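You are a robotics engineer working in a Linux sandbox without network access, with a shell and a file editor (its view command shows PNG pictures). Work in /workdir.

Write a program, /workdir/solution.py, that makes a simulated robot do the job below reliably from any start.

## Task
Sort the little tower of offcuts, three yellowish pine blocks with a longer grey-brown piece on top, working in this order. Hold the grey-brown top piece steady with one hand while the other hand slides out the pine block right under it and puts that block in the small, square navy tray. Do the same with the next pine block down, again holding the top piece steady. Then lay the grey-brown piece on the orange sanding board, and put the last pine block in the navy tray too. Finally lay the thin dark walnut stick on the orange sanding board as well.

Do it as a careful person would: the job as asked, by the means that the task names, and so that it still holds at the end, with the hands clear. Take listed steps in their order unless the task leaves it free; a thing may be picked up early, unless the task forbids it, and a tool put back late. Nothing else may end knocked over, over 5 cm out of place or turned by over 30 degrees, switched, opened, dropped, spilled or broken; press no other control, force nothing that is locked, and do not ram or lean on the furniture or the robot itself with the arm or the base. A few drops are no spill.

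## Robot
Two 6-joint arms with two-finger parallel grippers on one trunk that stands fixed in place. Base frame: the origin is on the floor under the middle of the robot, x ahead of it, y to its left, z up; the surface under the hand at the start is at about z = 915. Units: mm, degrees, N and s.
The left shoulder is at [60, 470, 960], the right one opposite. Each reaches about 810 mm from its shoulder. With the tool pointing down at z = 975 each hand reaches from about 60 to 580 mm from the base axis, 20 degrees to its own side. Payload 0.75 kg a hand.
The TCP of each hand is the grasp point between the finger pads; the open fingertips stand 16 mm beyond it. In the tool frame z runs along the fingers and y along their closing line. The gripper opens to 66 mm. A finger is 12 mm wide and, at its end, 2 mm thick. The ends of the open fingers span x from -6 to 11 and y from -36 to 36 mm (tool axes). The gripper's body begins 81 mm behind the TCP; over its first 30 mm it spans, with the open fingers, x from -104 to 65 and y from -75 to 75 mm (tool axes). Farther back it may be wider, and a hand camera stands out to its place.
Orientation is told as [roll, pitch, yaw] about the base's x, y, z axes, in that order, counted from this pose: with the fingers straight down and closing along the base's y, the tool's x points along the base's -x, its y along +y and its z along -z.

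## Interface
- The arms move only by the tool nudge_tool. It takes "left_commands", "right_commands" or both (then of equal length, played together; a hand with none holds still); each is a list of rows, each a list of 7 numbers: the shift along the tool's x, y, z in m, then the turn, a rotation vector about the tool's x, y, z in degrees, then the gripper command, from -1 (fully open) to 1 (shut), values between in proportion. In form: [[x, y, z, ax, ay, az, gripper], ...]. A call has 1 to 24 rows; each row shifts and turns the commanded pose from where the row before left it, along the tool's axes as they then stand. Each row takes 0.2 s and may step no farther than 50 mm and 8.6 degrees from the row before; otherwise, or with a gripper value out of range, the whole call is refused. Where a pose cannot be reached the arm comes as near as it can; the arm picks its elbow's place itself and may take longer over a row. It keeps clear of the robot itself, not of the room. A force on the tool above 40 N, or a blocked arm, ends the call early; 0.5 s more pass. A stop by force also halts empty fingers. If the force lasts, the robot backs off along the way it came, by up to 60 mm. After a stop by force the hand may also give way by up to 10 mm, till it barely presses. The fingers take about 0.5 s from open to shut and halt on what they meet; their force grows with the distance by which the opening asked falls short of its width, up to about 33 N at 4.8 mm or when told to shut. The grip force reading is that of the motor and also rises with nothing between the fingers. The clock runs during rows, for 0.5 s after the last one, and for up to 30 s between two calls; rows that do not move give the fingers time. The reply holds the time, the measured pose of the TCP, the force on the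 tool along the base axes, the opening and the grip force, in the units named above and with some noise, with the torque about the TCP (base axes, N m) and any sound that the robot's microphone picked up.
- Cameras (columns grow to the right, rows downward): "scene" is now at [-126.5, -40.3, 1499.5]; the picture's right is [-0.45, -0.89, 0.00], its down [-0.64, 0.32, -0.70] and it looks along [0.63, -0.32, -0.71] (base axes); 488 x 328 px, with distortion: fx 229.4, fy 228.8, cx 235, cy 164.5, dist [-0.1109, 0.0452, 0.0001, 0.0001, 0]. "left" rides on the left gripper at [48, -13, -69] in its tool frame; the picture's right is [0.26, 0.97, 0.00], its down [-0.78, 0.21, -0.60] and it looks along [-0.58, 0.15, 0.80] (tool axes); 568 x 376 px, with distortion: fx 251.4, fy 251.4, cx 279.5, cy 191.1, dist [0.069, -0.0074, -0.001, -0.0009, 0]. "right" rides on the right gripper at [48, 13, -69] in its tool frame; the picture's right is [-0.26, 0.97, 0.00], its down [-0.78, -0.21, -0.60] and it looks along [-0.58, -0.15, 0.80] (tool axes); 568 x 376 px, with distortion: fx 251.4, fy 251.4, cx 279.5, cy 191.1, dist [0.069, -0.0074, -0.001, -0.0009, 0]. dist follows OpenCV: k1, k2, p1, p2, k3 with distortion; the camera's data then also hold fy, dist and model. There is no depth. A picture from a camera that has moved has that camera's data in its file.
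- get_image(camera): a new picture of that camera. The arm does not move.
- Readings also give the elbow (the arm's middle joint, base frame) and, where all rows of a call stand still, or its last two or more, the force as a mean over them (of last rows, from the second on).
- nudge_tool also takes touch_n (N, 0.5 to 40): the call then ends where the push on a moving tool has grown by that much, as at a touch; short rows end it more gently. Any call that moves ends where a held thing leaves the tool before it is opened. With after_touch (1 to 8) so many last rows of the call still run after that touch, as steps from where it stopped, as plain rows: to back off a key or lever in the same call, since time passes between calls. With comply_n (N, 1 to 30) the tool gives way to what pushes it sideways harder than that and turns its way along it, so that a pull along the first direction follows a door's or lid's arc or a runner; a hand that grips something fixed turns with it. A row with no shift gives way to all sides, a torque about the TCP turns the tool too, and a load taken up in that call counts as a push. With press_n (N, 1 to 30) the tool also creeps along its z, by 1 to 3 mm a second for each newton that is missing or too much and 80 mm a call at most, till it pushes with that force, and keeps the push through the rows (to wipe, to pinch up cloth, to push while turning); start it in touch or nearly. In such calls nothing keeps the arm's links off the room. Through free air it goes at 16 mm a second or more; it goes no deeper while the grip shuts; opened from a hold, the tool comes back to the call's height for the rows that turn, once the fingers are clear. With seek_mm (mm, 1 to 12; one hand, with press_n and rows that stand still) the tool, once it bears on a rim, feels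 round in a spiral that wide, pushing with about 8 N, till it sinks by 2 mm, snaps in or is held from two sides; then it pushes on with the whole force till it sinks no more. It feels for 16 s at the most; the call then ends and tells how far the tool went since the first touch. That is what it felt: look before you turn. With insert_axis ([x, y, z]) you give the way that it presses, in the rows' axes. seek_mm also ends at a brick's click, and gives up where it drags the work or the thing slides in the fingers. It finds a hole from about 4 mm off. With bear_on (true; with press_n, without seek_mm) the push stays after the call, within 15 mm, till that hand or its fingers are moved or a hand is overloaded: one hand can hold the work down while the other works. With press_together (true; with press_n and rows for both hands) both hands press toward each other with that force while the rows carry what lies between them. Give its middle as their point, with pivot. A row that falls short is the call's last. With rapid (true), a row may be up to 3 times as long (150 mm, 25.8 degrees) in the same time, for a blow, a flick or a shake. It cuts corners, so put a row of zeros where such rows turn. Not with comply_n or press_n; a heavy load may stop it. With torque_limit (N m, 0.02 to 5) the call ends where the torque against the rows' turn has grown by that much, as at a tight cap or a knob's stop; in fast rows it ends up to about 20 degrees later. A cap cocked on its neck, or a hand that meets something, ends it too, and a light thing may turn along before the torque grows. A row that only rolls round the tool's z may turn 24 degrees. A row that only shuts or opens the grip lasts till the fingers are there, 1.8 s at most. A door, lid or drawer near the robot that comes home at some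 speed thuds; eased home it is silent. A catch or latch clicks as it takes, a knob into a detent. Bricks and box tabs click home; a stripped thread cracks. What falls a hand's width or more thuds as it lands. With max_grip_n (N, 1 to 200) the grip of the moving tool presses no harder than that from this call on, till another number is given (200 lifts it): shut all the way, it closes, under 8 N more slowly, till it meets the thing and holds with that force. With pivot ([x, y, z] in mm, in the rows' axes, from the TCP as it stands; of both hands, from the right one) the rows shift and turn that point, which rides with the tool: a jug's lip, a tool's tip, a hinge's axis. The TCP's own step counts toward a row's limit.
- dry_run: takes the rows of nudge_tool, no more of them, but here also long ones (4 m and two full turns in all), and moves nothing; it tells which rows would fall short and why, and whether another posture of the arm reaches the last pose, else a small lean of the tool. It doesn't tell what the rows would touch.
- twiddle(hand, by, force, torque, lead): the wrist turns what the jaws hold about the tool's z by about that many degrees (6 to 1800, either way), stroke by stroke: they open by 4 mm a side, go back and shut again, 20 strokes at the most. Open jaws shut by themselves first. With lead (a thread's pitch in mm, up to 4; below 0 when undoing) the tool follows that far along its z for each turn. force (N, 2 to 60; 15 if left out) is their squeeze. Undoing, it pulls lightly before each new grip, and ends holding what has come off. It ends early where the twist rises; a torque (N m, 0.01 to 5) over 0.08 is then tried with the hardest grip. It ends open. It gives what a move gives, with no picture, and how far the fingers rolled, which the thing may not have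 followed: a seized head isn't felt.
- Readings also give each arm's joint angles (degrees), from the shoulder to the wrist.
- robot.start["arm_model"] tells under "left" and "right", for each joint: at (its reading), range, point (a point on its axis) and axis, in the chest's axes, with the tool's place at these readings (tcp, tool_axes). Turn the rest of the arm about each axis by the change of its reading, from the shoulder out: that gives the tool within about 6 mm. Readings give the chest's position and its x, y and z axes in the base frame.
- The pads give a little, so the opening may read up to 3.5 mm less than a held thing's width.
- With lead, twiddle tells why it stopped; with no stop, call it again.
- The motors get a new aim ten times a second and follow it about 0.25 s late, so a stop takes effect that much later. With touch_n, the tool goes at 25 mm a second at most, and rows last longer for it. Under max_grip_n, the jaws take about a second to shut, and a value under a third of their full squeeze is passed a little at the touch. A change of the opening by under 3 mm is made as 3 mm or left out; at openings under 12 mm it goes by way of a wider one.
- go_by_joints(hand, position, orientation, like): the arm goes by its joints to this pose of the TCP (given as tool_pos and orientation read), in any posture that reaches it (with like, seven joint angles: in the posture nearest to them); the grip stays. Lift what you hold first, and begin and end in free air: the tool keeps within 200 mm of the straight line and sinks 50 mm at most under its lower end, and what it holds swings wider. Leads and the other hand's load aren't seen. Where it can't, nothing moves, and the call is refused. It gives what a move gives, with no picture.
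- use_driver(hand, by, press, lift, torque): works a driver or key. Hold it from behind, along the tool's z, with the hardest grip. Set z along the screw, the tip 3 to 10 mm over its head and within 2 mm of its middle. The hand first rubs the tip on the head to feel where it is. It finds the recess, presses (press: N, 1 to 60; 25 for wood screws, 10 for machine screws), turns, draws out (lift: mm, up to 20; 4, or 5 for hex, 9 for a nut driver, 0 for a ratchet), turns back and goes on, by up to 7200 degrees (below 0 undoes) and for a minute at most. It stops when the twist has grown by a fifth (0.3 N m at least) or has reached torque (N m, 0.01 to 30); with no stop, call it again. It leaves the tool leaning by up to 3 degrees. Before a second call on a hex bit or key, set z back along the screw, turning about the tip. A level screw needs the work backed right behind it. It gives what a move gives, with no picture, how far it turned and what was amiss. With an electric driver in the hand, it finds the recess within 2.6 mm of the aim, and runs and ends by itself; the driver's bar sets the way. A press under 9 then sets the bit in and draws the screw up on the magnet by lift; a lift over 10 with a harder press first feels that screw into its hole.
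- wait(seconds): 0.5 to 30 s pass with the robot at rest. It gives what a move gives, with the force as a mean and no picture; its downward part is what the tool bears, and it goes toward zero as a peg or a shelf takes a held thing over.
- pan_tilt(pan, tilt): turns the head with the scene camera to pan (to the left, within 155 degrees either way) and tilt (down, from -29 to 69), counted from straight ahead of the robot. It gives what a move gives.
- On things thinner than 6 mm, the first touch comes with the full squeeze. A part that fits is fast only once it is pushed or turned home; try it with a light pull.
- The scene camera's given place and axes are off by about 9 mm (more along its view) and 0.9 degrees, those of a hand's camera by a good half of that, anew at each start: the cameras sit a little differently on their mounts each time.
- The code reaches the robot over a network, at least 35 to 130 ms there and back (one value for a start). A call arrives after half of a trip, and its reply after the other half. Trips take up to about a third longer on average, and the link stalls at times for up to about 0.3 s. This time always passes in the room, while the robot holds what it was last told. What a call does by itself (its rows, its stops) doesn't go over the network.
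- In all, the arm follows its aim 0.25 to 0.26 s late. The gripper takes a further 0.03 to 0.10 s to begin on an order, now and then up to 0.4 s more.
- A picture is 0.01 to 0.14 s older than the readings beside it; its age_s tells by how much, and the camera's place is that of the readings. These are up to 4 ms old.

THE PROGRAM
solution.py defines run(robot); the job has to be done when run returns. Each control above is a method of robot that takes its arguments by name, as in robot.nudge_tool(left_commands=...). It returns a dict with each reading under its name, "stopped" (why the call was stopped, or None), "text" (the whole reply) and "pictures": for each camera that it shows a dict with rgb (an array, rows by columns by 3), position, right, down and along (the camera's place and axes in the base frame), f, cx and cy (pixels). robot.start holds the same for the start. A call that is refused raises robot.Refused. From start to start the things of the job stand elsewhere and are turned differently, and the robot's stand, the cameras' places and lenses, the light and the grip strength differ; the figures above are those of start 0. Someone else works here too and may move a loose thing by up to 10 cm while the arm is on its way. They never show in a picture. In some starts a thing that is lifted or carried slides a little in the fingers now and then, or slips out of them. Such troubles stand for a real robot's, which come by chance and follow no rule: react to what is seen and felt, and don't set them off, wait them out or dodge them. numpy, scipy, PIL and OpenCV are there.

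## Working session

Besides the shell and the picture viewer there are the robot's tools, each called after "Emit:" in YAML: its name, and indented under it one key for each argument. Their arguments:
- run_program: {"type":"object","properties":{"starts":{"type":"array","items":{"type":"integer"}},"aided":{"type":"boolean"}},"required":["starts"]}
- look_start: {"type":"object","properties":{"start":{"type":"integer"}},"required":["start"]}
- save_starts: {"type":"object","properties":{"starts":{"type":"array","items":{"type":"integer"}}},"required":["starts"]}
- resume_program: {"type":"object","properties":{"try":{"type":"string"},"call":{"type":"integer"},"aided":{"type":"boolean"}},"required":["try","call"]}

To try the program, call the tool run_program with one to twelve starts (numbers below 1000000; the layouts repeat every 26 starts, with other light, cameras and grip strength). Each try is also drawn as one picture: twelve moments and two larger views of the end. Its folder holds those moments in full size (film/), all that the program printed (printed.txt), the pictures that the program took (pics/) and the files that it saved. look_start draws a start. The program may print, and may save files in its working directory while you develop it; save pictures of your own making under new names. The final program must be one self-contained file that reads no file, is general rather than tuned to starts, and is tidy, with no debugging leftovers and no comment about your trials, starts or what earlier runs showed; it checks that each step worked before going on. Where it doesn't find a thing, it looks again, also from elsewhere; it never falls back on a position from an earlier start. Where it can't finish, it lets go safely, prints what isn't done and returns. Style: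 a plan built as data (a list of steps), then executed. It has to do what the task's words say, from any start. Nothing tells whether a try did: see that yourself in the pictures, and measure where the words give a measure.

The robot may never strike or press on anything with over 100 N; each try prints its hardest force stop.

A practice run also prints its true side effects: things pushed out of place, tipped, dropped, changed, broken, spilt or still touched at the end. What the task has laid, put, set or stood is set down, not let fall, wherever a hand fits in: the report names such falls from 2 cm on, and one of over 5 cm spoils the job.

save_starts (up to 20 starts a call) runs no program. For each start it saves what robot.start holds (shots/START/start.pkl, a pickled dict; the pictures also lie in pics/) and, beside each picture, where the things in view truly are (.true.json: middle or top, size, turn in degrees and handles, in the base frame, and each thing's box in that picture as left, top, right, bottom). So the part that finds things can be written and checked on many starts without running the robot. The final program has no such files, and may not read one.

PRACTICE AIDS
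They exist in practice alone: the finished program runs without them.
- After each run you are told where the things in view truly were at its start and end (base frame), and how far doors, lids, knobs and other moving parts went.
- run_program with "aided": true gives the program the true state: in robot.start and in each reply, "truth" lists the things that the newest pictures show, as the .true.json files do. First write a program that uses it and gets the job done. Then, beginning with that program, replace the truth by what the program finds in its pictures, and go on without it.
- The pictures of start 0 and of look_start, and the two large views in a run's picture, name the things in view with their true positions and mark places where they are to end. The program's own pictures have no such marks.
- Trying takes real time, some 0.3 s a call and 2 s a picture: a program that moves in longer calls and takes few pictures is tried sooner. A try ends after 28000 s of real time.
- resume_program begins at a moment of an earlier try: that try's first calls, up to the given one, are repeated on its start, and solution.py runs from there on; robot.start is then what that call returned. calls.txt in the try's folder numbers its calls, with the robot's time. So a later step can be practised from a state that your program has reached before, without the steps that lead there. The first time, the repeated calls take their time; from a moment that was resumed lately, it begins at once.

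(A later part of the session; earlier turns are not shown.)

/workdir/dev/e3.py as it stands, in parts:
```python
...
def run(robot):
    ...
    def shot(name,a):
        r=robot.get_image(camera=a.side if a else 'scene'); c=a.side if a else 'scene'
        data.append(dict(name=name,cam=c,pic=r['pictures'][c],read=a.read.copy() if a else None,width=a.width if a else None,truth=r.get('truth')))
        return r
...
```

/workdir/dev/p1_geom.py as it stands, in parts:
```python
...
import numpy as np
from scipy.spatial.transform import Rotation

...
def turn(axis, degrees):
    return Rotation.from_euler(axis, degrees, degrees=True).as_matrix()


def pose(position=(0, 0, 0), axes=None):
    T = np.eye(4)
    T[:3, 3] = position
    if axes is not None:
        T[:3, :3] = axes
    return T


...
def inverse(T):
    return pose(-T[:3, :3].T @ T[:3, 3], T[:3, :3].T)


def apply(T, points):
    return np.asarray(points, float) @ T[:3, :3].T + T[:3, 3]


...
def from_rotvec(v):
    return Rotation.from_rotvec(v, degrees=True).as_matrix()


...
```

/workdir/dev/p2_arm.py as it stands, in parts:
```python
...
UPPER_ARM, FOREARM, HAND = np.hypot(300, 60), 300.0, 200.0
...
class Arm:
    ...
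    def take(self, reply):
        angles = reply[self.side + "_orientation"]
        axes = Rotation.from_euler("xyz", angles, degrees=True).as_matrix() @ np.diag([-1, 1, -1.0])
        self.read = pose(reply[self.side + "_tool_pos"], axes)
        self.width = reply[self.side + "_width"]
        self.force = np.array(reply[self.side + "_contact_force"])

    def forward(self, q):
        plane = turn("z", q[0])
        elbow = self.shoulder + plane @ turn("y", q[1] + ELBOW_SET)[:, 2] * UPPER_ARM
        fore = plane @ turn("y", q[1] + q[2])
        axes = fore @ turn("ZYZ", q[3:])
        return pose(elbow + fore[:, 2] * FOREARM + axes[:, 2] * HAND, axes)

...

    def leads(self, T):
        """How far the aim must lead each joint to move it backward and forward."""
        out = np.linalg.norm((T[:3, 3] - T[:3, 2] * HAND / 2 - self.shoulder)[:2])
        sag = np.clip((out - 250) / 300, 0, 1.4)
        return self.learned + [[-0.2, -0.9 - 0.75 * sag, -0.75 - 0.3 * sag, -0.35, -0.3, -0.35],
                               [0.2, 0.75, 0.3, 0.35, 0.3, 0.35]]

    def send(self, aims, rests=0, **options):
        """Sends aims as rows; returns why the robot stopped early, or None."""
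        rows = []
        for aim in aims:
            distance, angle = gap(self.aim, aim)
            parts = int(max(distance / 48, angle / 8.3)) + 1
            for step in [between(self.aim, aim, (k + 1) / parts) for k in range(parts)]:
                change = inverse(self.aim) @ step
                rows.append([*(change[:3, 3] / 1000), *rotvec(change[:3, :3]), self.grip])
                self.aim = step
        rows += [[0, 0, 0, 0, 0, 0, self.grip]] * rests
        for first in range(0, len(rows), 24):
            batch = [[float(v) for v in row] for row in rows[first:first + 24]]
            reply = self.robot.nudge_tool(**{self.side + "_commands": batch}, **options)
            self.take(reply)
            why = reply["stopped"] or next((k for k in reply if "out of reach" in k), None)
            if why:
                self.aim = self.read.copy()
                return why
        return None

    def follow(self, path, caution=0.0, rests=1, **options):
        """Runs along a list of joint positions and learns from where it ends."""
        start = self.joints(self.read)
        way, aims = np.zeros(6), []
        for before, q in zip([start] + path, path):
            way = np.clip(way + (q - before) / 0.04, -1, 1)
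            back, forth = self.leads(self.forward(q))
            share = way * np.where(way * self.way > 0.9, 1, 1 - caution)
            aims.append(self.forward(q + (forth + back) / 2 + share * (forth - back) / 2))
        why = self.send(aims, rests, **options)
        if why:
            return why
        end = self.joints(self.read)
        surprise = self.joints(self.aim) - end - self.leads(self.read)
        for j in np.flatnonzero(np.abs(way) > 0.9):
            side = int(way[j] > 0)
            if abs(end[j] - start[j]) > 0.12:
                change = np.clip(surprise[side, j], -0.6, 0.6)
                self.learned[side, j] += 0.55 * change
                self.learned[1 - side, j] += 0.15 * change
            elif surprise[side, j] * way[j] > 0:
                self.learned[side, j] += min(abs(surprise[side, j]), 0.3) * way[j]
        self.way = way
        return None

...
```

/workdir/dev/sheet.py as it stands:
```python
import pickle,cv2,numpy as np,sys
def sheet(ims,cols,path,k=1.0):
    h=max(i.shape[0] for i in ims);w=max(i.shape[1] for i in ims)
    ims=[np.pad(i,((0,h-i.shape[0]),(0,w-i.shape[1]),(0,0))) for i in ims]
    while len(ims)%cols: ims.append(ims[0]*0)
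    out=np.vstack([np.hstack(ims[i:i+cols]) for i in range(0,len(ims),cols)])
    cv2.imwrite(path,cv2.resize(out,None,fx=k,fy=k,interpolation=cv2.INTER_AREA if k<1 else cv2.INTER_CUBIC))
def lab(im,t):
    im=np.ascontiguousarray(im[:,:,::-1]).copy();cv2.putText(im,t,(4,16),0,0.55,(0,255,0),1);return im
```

```bash
cd /workdir; python3 - <<'EOF'
s=open('dev/p2_arm.py').read()
a=s.index('    def leads'); b=s.index('    def send')
s=s[:a]+'''    def leads(self, q):
        """How far the aim must lead each joint to move it backward and forward."""
        T = self.forward(q)
        out = np.linalg.norm((T[:3, 3] - T[:3, 2] * HAND / 2 - self.shoulder)[:2])
        wrist = turn("ZYZ", [q[0], q[1] + q[2], q[3]])
        weight = np.array([-T[1, 2], T[0, 2], 0]) @ wrist
        middle = np.array([0, 0.17 - out / 322, -0.35, -0.45 * weight[2], -0.35 * weight[1], 0])
        half = np.array([0.15, 0.24 + out / 570, 0.48, 0.25, 0.28, 0.25])
        return self.learned + [middle - half, middle + half]

'''+s[b:]
s=s.replace('self.leads(self.forward(q))','self.leads(q)').replace('self.leads(self.read)','self.leads(end)')
open('dev/p2_arm.py','w').write(s)
EOF
cat > dev/p3_shapes.py <<'EOF'

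# -------------------------------------------------------------------- shapes


class Shape:
    """A convex solid, given by points on it."""

    def __init__(self, points):
        hull = ConvexHull(points)
        self.points = hull.points[hull.vertices]
        self.planes = np.unique(np.round(hull.equations, 5), axis=0)

    def clearance(self, points):
        """About how far outside the points lie; negative inside."""
        return (points @ self.planes[:, :3].T + self.planes[:, 3]).max(axis=-1)

    def hides(self, eye, points, grow=0.0):
        """Whether the solid stands between the eye and each point."""
        start = self.planes[:, :3] @ eye + self.planes[:, 3] - grow
        slope = (points - eye) @ self.planes[:, :3].T
        cut = -start / np.where(np.abs(slope) < 1e-9, 1e-9, slope)
        enter = np.where(slope < 0, cut, 0).max(axis=1)
        return enter < np.where(slope >= 0, cut, 1).min(axis=1)


def block(size, bevel=0.0, middle=(0, 0, 0)):
    signs = np.array(list(itertools.product([-1, 1], repeat=3)))
    half = np.array(size) / 2
    return Shape(np.vstack([signs * (half - bevel * (1 - e)) for e in np.eye(3)]) + middle)


def rounded_ring(length, width, radius, z):
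    angles = np.radians(np.arange(0, 91, 30))
    corner = [length / 2 - radius, width / 2 - radius] + radius * np.c_[np.cos(angles), np.sin(angles)]
    return np.array([[sx * x, sy * y, z] for sx in (-1, 1) for sy in (-1, 1) for x, y in corner])


class Thing:
    """A thing on the bench; its long side lies along the x of its pose."""

    def __init__(self, name, colour, size, bevel=0.8, shape=None):
        self.name, self.colour, self.size = name, colour, np.array(size, float)
        self.shape = shape or block(size, bevel)
        self.pose = None

    @property
    def place(self):
        return self.pose[:3, 3]


TRAY_SHAPE = Shape(np.vstack([rounded_ring(108, 98, 10, -27.5), rounded_ring(130, 120, 13, 24),
                              rounded_ring(130, 120, 13, 27.5)]))

# A finger in the tool's frame, with y counted outward from half the opening.
TIP_LOW, TIP_HIGH, TIP_OUTER = np.array([[8.3, 0, 16], [-1.4, 0, 16], [7.9, 2.3, 16]])
ROOT_HIGH, ROOT_OUTER, KNEE = np.array([[-26, 7.2, -42], [18.9, 28.7, -42], [18.6, 6.5, -38]])
FINGER_BLADE = np.array([TIP_LOW, TIP_HIGH, TIP_OUTER, [-1.4, 2.3, 16], ROOT_HIGH, ROOT_OUTER, KNEE,
                         [-26, 28.7, -42]])
FINGER_ROOT = np.array([[x, y, z] for y in (6.5, 31) for x, z in
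                        [(18.6, -38), (27, -47), (27, -58), (17, -81), (-26, -81), (-32, -60), (-26, -42)]])


def on_finger(points, side, opening):
    return (np.asarray(points) + [0, opening / 2, 0]) * [1, side, 1]


def finger_shapes(opening):
    return [Shape(on_finger(part, side, opening))
            for side in (-1, 1) for part in (FINGER_BLADE, FINGER_ROOT)]

EOF
cat > dev/p4_view.py <<'EOF'

# -------------------------------------------------------------------- vision


def moved(points, change, pivot):
    """The points under each of several changes (shift, then turn about the pivot)."""
    R = from_rotvec(change[:, 3:])
    return (points - pivot) @ R.transpose(0, 2, 1) + pivot + change[:, None, :3]


def as_pose(change, pivot):
    R = from_rotvec(change[3:])
    return pose(pivot + change[:3] - R @ pivot, R)


def camera_pose(picture):
    axes = np.column_stack([picture["right"], picture["down"], picture["along"]])
    return pose(picture["position"], Rotation.from_matrix(axes).as_matrix())


class View:
    """A picture together with the place it was taken from."""

    def __init__(self, picture, eye, pivot, blockers=()):
        self.picture, self.eye, self.pivot, self.blockers = picture, eye, pivot, list(blockers)
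        self.focal = np.array([picture["f"], picture.get("fy", picture["f"])])
        self.centre = np.array([picture["cx"], picture["cy"]])
        self.dist = np.array(picture.get("dist", np.zeros(5)), float)
        self.rgb = cv2.GaussianBlur(picture["rgb"].astype(np.float32), (0, 0), 0.7)
        self.size = np.array(self.rgb.shape[1::-1])
        root = np.sqrt(self.rgb + 4)
        self.shade = root @ np.float32([[0.4, 1.0, 0.5], [0.45, -1.0, 0.5], [0.15, 0.0, -1.0]])

    def pixels(self, points):
        local = (points - self.eye[:3, 3]) @ self.eye[:3, :3]
        flat = np.clip(local[..., :2] / np.maximum(local[..., 2:], 1), -1.8, 1.8)
        x, y = flat[..., 0], flat[..., 1]
        k1, k2, p1, p2, k3 = self.dist
        r2 = x * x + y * y
        radial = 1 + r2 * (k1 + r2 * (k2 + r2 * k3))
        bent = np.stack([x * radial + 2 * p1 * x * y + p2 * (r2 + 2 * x * x),
                         y * radial + p1 * (r2 + 2 * y * y) + 2 * p2 * x * y], axis=-1)
        return bent * self.focal + self.centre

    def on_level(self, pixels, z):
        """Where the rays through the pixels meet the height z; NaN if they do not."""
        flat = cv2.undistortPoints((np.reshape(pixels, (-1, 1, 2)) - self.centre) / self.focal,
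                                   np.eye(3), self.dist)[:, 0]
        rays = np.c_[flat, np.ones(len(flat))] @ self.eye[:3, :3].T
        reach = (z - self.eye[2, 3]) / np.where(rays[:, 2] < -0.05, rays[:, 2], np.nan)
        return self.eye[:3, 3] + rays * reach[:, None]

    def inside(self, pixels, margin=3):
        return np.all((pixels > margin) & (pixels < self.size - 1 - margin), axis=-1)

    @staticmethod
    def sample(image, pixels):
        at = np.float32(pixels.reshape(-1, pixels.shape[-2], 2))
        values = cv2.remap(image, at, None, cv2.INTER_LINEAR, borderMode=cv2.BORDER_REPLICATE)
        return values.reshape(pixels.shape[:-1] + image.shape[2:])

    def hidden(self, points, solids, grow):
        out = np.zeros(len(points), bool)
        for shape, T in solids:
            back = inverse(T)
            out |= shape.hides(apply(back, self.eye[:3, 3]), apply(back, points), grow)
        return out

    def along(self, start, end, spacing):
        """Points on a line in space, evenly spread in the picture, and its normals there."""
        depth = (np.array([start, end]) - self.eye[:3, 3]) @ self.eye[:3, 2]
        length = np.linalg.norm(np.diff(self.pixels(np.array([start, end])), axis=0))
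        count = int(min(length, 500) / spacing + 0.3)
        t = (np.arange(count) + 0.5) / max(count, 1)
        t = t * depth[0] / (t * depth[0] + (1 - t) * depth[1])
        points = start + t[:, None] * (end - start)
        step = self.pixels(points + 0.002 * (end - start)) - self.pixels(points)
        return points, step[:, ::-1] * [1, -1] / (np.linalg.norm(step, axis=1, keepdims=True) + 1e-9)

    def outline(self, thing, others, spacing):
        """The points of a thing's outline that the picture shows, with outward normals."""
        corners = apply(thing.pose, thing.shape.points)
        local = apply(inverse(self.eye), corners)
        if local[:, 2].min() < 8:
            return np.zeros((0, 3)), np.zeros((0, 2))
        order = cv2.convexHull(np.float32(1000 * local[:, :2] / local[:, 2:]), returnPoints=False)[:, 0]
        parts = [self.along(corners[a], corners[b], spacing) for a, b in zip(order, np.roll(order, -1))]
        points, normals = map(np.vstack, zip(*parts))
        seen = self.inside(self.pixels(points)) & ~self.hidden(points, self.blockers, 1.2)
        seen &= ~self.hidden(points, [(o.shape, o.pose) for o in others if o is not thing], 0.0)
        return points[seen], normals[seen]

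    def edges(self, pixels, normals, span):
        """How far along each normal the nearest strong edge lies, and how strong it is."""
        t = np.arange(-span - 1.5, span + 1.6, 0.5)
        line = pixels[:, None] + t[:, None] * normals[:, None]
        across = normals[:, None, ::-1] * [1, -1]
        profile = sum(self.sample(self.shade, line + k * across) for k in (-1.2, 0, 1.2)) / 3
        strength = np.linalg.norm(profile[:, 4:] - profile[:, :-4], axis=-1)
        t = t[2:-2]
        peak = (strength[:, 1:-1] >= strength[:, :-2]) & (strength[:, 1:-1] >= strength[:, 2:])
        merit = np.tanh(strength[:, 1:-1] / 1.5) * peak * np.exp(-0.5 * (t[1:-1] / span) ** 2)
        best = merit.argmax(axis=1) + 1
        before, at, after = (strength[np.arange(len(best)), best + k] for k in (-1, 0, 1))
        offset = t[best] + 0.25 * np.clip((after - before) / (2 * at - before - after + 1e-6), -1, 1)
        return offset, at * (merit.max(axis=1) > 0)


def snap(view, project, normals, change, spread, spans):
    """Refines `change` until the points that `project` gives lie on edges.

    Returns it, with a figure from 0 to 1 for each point: how well it sits on an edge.
    """
    free = np.flatnonzero(spread)
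    steps = np.vstack([np.zeros(len(change)), 0.05 * np.eye(len(change))[free]])
    for span in spans:
        pixels = project(change + steps)
        offset, strength = view.edges(pixels[0], normals, span)
        J = ((pixels[1:] - pixels[0]) * normals).sum(axis=-1).T / 0.05
        trust = np.clip(strength - 0.25, 0, 1.0)
        step = np.zeros(len(free))
        for scale in (span / 2, span / 3, span / 4):
            weight = 0.5 * trust / (1 + ((offset - J @ step) / scale) ** 2) / max(1, span / 2) ** 2
            step = np.linalg.solve(J.T @ (weight[:, None] * J) + np.diag(spread[free] ** -2.0),
                                   J.T @ (weight * offset) - change[free] / spread[free] ** 2)
        change = change.copy()
        change[free] += step
    return change, np.clip(strength / 0.5 - 0.4, 0, 1) * np.exp(-0.5 * ((offset - J @ step) / 1.1) ** 2)

EOF
sed -i 's/^from scipy.spatial.transform import Rotation/from scipy.spatial import ConvexHull\nfrom scipy.spatial.transform import Rotation/' dev/p1_geom.py
cat > dev/ld.py <<'EOF'
import sys,pickle,glob,os
sys.path.insert(0,'/workdir/dev')
from sheet import *
for f in sorted(glob.glob('/workdir/dev/p[0-9]*_*.py')): exec(compile(open(f).read(),f,'exec'))
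np.set_printoptions(precision=1,suppress=True,linewidth=200)
def zoom(view,pts,good=None,k=3,box=None,text='',gamma=0.7):
    im=(255*(view.picture['rgb']/255.)**gamma).astype('uint8')
    if box is None:
        c=(pts.min(0)+pts.max(0))/2;box=(int(np.clip(c[0]-100,0,view.size[0]-200)),int(np.clip(c[1]-75,0,view.size[1]-150)),200,150)
    x0,y0,w,h=box
    im=cv2.resize(im[y0:y0+h,x0:x0+w],None,fx=k,fy=k,interpolation=cv2.INTER_CUBIC)
    for i,p in enumerate(pts):
        c=(0,255,0) if good is None or good[i]>0.4 else (255,0,0)
        cv2.circle(im,(int((p[0]-x0+.5)*k),int((p[1]-y0+.5)*k)),1,c,-1)
    return lab(im,text)
EOF
cat > /tmp/a.py <<'EOF'
exec(open('/workdir/dev/ld.py').read())
def finger_lines(view,opening):
    P=[];N=[];I=[]
    for side in(-1,1):
        for k,(a,b,part) in enumerate([(TIP_LOW,TIP_HIGH,1),(TIP_HIGH,ROOT_HIGH,.45),(TIP_OUTER,ROOT_OUTER,.45)]):
            a,b=on_finger([a,a+(b-a)*part],side,opening)
            p,n=view.along(a,b,3);p,n=p[1:-1],n[1:-1]
            c=view.pixels(on_finger([4,4,0],side,opening));n=n*np.sign(((view.pixels(p)-c)*n).sum(1))[:,None]
            P.append(p);N.append(n);I+= [k+3*(side>0)]*len(p)
    return np.vstack(P),np.vstack(N),np.array(I)
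ims=[];out=[]
for s in range(40):
  d=pickle.load(open(f'shots/{s}/start.pkl','rb'))
  for side in('left','right'):
    read=pose(d[side+'_tool_pos'],Rotation.from_euler('xyz',d[side+'_orientation'],degrees=True).as_matrix()@np.diag([-1,1,-1.]))
    pic=d['pictures'][side];mount=inverse(read)@camera_pose(pic)
    v=View(pic,mount,np.zeros(3));P,N,I=finger_lines(v,d[side+'_width'])
    proj=lambda c:v.pixels(moved(P,c,mount[:3,3]))
    C=np.c_[np.array(list(itertools.product(np.arange(-10,10.1,1),np.arange(-10,10.1,1),(-6,-2,2,6)))),np.zeros((21*21*4,3))]
    px=proj(C);g=v.shade[...,0].copy()
    sc=np.tanh((v.sample(g,px+2.5*N)-v.sample(g,px-2.5*N))/3).mean(1)
    c,good=snap(v,proj,N,C[sc.argmax()],np.array([5,5,5,.4,.4,.4]),(5,3,2,2))
    off,st=v.edges(proj(c[None])[0],N,2)
    tip=moved(np.array([[3.5,0,16]]),c[None],mount[:3,3])[0,0]-[3.5,0,16]
    out.append((side,good.mean(),tip,c[3:],[np.median(off[I==k]) for k in range(6)],mount))
    if s<3: ims.append(zoom(v,proj(c[None])[0],good,k=1.5,box=(100,80,380,200)))
for side in('left','right'):
    o=[x for x in out if x[0]==side and x[1]>.8]
    np.set_printoptions(precision=2)
    print(side,len(o),'tip',np.mean([x[2] for x in o],0),np.std([x[2] for x in o],0),'rot',np.mean([x[3] for x in o],0),np.std([x[3] for x in o],0),'res',np.mean([x[4] for x in o],0),np.std([x[4] for x in o],0))
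    print(np.round(np.mean([x[5] for x in out if x[0]==side],0),4).tolist(),np.std([x[5][:3,3] for x in out if x[0]==side],0))
print(np.round([x[1] for x in out],1))
sheet(ims,3,'v/a.png')
EOF
python3 /tmp/a.py
```

```text
left 39 tip [-0.39 -0.1   1.06] [3.91 3.12 5.05] rot [ 0.11 -0.14 -0.01] [0.16 0.1  0.29] res [-0.45  0.1   0.03 -0.1   0.1   0.  ] [0.17 0.04 0.05 0.14 0.1  0.08]
[[0.256, -0.7757, -0.5769, 47.7994], [0.9667, 0.2056, 0.1525, -12.6475], [0.0003, -0.5967, 0.8025, -69.2513], [0.0, 0.0, 0.0, 1.0]] [0.29 0.23 0.19]
right 39 tip [0.43 0.06 0.21] [4.77 3.36 4.55] rot [-0.12 -0.14 -0.04] [0.15 0.11 0.25] res [ 0.    0.02 -0.05 -0.56  0.1   0.05] [0.14 0.07 0.08 0.22 0.04 0.05]
[[-0.2561, -0.7757, -0.5767, 47.8134], [0.9666, -0.2054, -0.153, 13.0658], [0.0002, -0.5967, 0.8025, -69.131], [0.0, 0.0, 0.0, 1.0]] [1.35 1.54 0.2 ]
[1.  0.9 1.  1.  0.9 1.  0.9 1.  0.9 1.  1.  1.  0.9 0.7 1.  0.9 1.  1.  1.  1.  1.  1.  1.  1.  0.9 1.  1.  1.  0.7 1.  1.  1.  0.9 0.9 1.  1.  1.  0.9 1.  1.  1.  1.  1.  1.  1.  1.  1.  1.  1.
 1.  0.9 1.  1.  1.  1.  0.9 1.  1.  1.  1.  0.9 1.  1.  1.  1.  1.  1.  1.  0.9 1.  1.  1.  1.  1.  1.  0.9 1.  1.  0.9 1. ]
```

View /workdir/v/a.png

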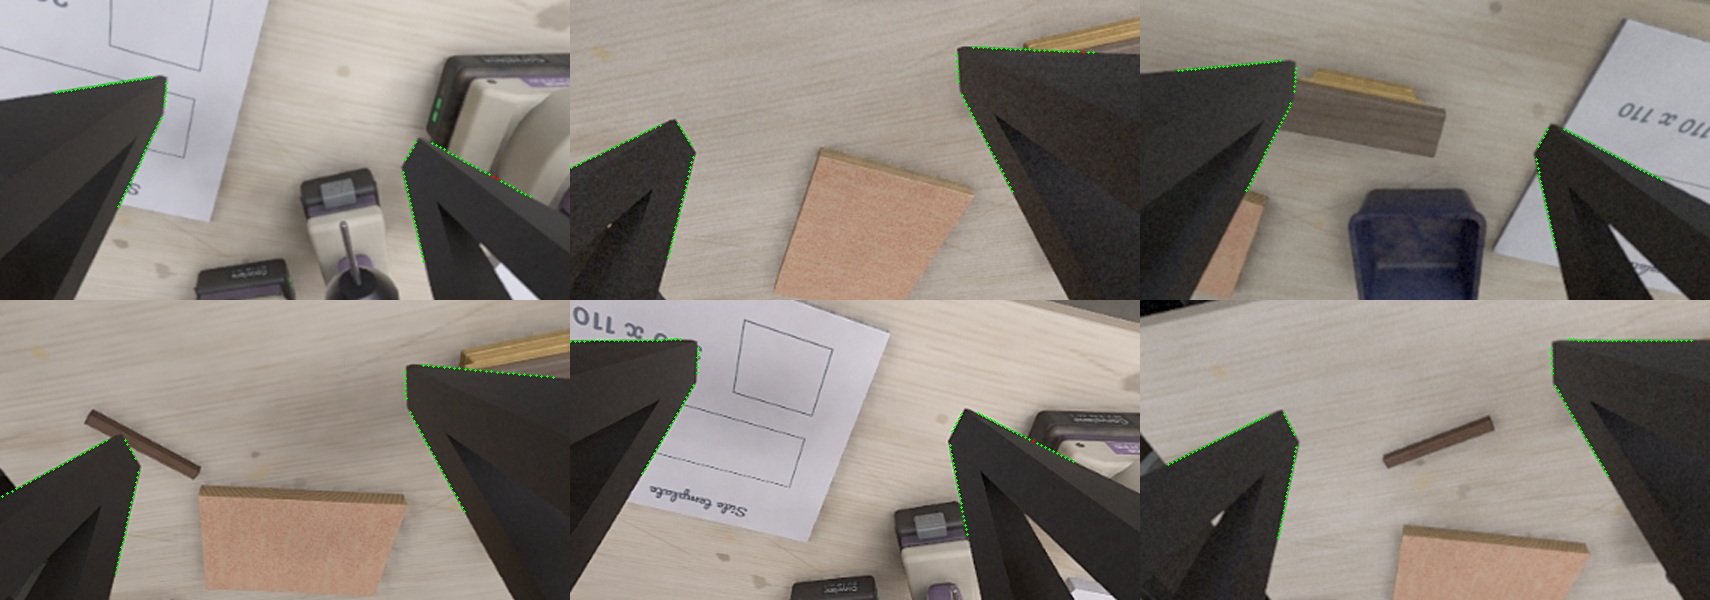

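```bash
cd /workdir; ls; ls dev runs; wc -l dev/*.py; cat dev/p1_geom.py dev/p2_arm.py
```

```text
dev
pics
runs
shots
solution.py
start0
v
dev:
base0.py
e1.py
e2.py
e3.py
e4.py
e5.py
e6.py
kin.py
ld.py
p1_geom.py
p2_arm.py
p3_shapes.py
p4_view.py
sheet.py

runs:
003_start22
004_start0
005_start1
006_start0
006_start13
006_start2
006_start7
007_start1
008_start7
008_start8
009_start7
009_start8
   35 dev/base0.py
   21 dev/e1.py
   31 dev/e2.py
   34 dev/e3.py
   19 dev/e4.py
   23 dev/e5.py
   20 dev/e6.py
   24 dev/kin.py
   15 dev/ld.py
   76 dev/p1_geom.py
  169 dev/p2_arm.py
   70 dev/p3_shapes.py
  129 dev/p4_view.py
    9 dev/sheet.py
  675 total
import itertools

import cv2
import numpy as np
from scipy.spatial import ConvexHull
from scipy.spatial.transform import Rotation

# ------------------------------------------------------------------ geometry
# Poses are 4 x 4 matrices in the base frame; lengths in mm, angles in degrees.

BENCH = 915.0


def turn(axis, degrees):
    return Rotation.from_euler(axis, degrees, degrees=True).as_matrix()


def pose(position=(0, 0, 0), axes=None):
    T = np.eye(4)
    T[:3, 3] = position
    if axes is not None:
        T[:3, :3] = axes
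    return T


def flat_pose(x, y, z, yaw):
    return pose((x, y, z), turn("z", yaw))


def tool_axes(heading, dip):
    """Axes of a tool that points along `heading`, `dip` below level, closing level."""
    return turn("z", heading) @ turn("y", 90 + dip)


def inverse(T):
    return pose(-T[:3, :3].T @ T[:3, 3], T[:3, :3].T)


def apply(T, points):
    return np.asarray(points, float) @ T[:3, :3].T + T[:3, 3]


def shifted(T, by):
    return pose(T[:3, 3] + by, T[:3, :3])


def rotvec(R):
    return Rotation.from_matrix(R).as_rotvec(degrees=True)


def from_rotvec(v):
    return Rotation.from_rotvec(v, degrees=True).as_matrix()


def gap(A, B):
    """Distance and angle between two poses."""
    return (np.linalg.norm(A[:3, 3] - B[:3, 3]),
            np.linalg.norm(rotvec(A[:3, :3].T @ B[:3, :3])))


def between(A, B, t):
    R = A[:3, :3] @ from_rotvec(t * rotvec(A[:3, :3].T @ B[:3, :3]))
    return pose(A[:3, 3] + t * (B[:3, 3] - A[:3, 3]), R)


def yaw_of(T):
    return np.degrees(np.arctan2(T[1, 0], T[0, 0]))


def wrap(degrees, period=360.0):
    return (degrees + period / 2) % period - period / 2


class Trouble(Exception):
    """A step did not work out."""


# ---------------------------------------------------------------------- arms

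UPPER_ARM, FOREARM, HAND = np.hypot(300, 60), 300.0, 200.0
ELBOW_SET = np.degrees(np.arctan2(60, 300))
JOINT_LOW = np.array([-170, -100, 28, -170, 8, -168.0])
JOINT_HIGH = np.array([170, 67, 172, 170, 123, 168.0])
JOINT_SCATTER = np.array([0.06, 0.12, 0.13, 0.18, 0.08, 0.15])
FULL_OPENING = 66.0


class Arm:
    """One arm, steered so that its read pose arrives where it is wanted.

    Each joint sticks until its aim is a dead band away, so every aim is given
    that much lead in the direction in which the joint has to go.
    """

    def __init__(self, robot, side):
        self.robot, self.side = robot, side
        self.shoulder = np.array([60.0, 470.0 if side == "left" else -470.0, 960.0])
        self.take(robot.start)
        self.aim = self.read.copy()
        self.grip = -1.0
        self.learned = np.zeros((2, 6))
        self.way = np.zeros(6)

    def take(self, reply):
        angles = reply[self.side + "_orientation"]
        axes = Rotation.from_euler("xyz", angles, degrees=True).as_matrix() @ np.diag([-1, 1, -1.0])
        self.read = pose(reply[self.side + "_tool_pos"], axes)
        self.width = reply[self.side + "_width"]
        self.force = np.array(reply[self.side + "_contact_force"])

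    def forward(self, q):
        plane = turn("z", q[0])
        elbow = self.shoulder + plane @ turn("y", q[1] + ELBOW_SET)[:, 2] * UPPER_ARM
        fore = plane @ turn("y", q[1] + q[2])
        axes = fore @ turn("ZYZ", q[3:])
        return pose(elbow + fore[:, 2] * FOREARM + axes[:, 2] * HAND, axes)

    def joints(self, T):
        wrist = T[:3, 3] - T[:3, 2] * HAND - self.shoulder
        out = np.hypot(wrist[0], wrist[1])
        bend = np.arccos(np.clip((wrist @ wrist - UPPER_ARM ** 2 - FOREARM ** 2)
                                 / (2 * UPPER_ARM * FOREARM), -1, 1))
        lean = np.arctan2(out, wrist[2]) - np.arctan2(FOREARM * np.sin(bend),
                                                      UPPER_ARM + FOREARM * np.cos(bend))
        swing, lean, bend = np.degrees([np.arctan2(wrist[1], wrist[0]), lean, bend])
        M = turn("ZY", [swing, lean + bend]).T @ T[:3, :3]
        wrist_joints = np.degrees([np.arctan2(M[1, 2], M[0, 2]), np.arccos(np.clip(M[2, 2], -1, 1)),
                                   np.arctan2(M[2, 1], -M[2, 0])])
        return np.array([swing, lean - ELBOW_SET, bend + ELBOW_SET, *wrist_joints])

    def reaches(self, T, spare=0.0):
        q = self.joints(T)
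        return bool(np.all(q > JOINT_LOW + spare) and np.all(q < JOINT_HIGH - spare))

    def leads(self, q):
        """How far the aim must lead each joint to move it backward and forward."""
        T = self.forward(q)
        out = np.linalg.norm((T[:3, 3] - T[:3, 2] * HAND / 2 - self.shoulder)[:2])
        wrist = turn("ZYZ", [q[0], q[1] + q[2], q[3]])
        weight = np.array([-T[1, 2], T[0, 2], 0]) @ wrist
        middle = np.array([0, 0.17 - out / 322, -0.35, -0.45 * weight[2], -0.35 * weight[1], 0])
        half = np.array([0.15, 0.24 + out / 570, 0.48, 0.25, 0.28, 0.25])
        return self.learned + [middle - half, middle + half]

    def send(self, aims, rests=0, **options):
        """Sends aims as rows; returns why the robot stopped early, or None."""
        rows = []
        for aim in aims:
            distance, angle = gap(self.aim, aim)
            parts = int(max(distance / 48, angle / 8.3)) + 1
            for step in [between(self.aim, aim, (k + 1) / parts) for k in range(parts)]:
                change = inverse(self.aim) @ step
                rows.append([*(change[:3, 3] / 1000), *rotvec(change[:3, :3]), self.grip])
                self.aim = step
        rows += [[0, 0, 0, 0, 0, 0, self.grip]] * rests
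        for first in range(0, len(rows), 24):
            batch = [[float(v) for v in row] for row in rows[first:first + 24]]
            reply = self.robot.nudge_tool(**{self.side + "_commands": batch}, **options)
            self.take(reply)
            why = reply["stopped"] or next((k for k in reply if "out of reach" in k), None)
            if why:
                self.aim = self.read.copy()
                return why
        return None

    def follow(self, path, caution=0.0, rests=1, **options):
        """Runs along a list of joint positions and learns from where it ends."""
        start = self.joints(self.read)
        way, aims = np.zeros(6), []
        for before, q in zip([start] + path, path):
            way = np.clip(way + (q - before) / 0.04, -1, 1)
            back, forth = self.leads(q)
            share = way * np.where(way * self.way > 0.9, 1, 1 - caution)
            aims.append(self.forward(q + (forth + back) / 2 + share * (forth - back) / 2))
        why = self.send(aims, rests, **options)
        if why:
            return why
        end = self.joints(self.read)
        surprise = self.joints(self.aim) - end - self.leads(end)
        for j in np.flatnonzero(np.abs(way) > 0.9):
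            side = int(way[j] > 0)
            if abs(end[j] - start[j]) > 0.12:
                change = np.clip(surprise[side, j], -0.6, 0.6)
                self.learned[side, j] += 0.55 * change
                self.learned[1 - side, j] += 0.15 * change
            elif surprise[side, j] * way[j] > 0:
                self.learned[side, j] += min(abs(surprise[side, j]), 0.3) * way[j]
        self.way = way
        return None

    def line(self, goal, step=15.0, **options):
        """Moves the tool straight to `goal`, `step` mm a row."""
        distance, angle = gap(self.read, goal)
        count = int(max(distance, 4 * angle) / step) + 1
        ease = [(1 - np.cos(np.pi * (k + 1) / (count + 1))) / 2 for k in range(count + 1)]
        path = [self.joints(between(self.read, goal, t)) for t in (ease if count > 1 else [1.0])]
        return self.follow(path, **options)

    def swing(self, goal):
        """Moves through free air by the joints."""
        start, end = self.joints(self.read), self.joints(goal)
        distance, angle = gap(self.read, goal)
        count = int(max(distance / 26, angle / 5, np.abs(end - start).max() / 7)) + 2
        ease = [(1 - np.cos(np.pi * (k + 1) / count)) / 2 for k in range(count)]
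        return self.follow([start + t * (end - start) for t in ease])

    def trim(self, goal, slack):
        """One small correction, by those joints that are likeliest to improve things."""
        now = self.joints(self.read)
        here = self.forward(now)

        def miss(T):
            return np.r_[T[:3, 3] - here[:3, 3], rotvec(T[:3, :3] @ here[:3, :3].T) * slack]

        J = np.column_stack([miss(self.forward(now + 0.1 * e)) * 10 for e in np.eye(6)])
        scatter = (np.linalg.norm(J, axis=0) * JOINT_SCATTER) ** 2
        options = []
        for used in map(np.array, itertools.product([False, True], repeat=6)):
            if used.any():
                change = np.zeros(6)
                change[used] = np.linalg.lstsq(J[:, used], miss(goal), rcond=None)[0]
                options.append((np.sum((J @ change - miss(goal)) ** 2) + scatter[used].sum(), change))
        change = min(options, key=lambda option: option[0])[1]
        return self.follow([now + change / 2, now + change], caution=0.25)

    def settle(self, goal, within=1.0, step=8.0, tries=7):
        """Moves straight to `goal`, corrects until the tool is there, and rests."""
        for attempt in range(tries):
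            distance, angle = gap(self.read, goal)
            if distance < within and angle < 1.2 * within:
                break
            far = distance > 5 or angle > 2.5
            why = self.line(goal, step) if far else self.trim(goal, 0.6)
            if why:
                return why
        return self.relax()

    def relax(self):
        """Takes the lead off the joints, so that the arm does not creep on."""
        return self.follow([self.joints(self.read)], rests=0)

    def fingers(self, opening, rests=4, **options):
        self.grip = float(np.clip(1 - 2 * opening / FULL_OPENING, -1, 1))
        return self.send([], rests, **options)
```

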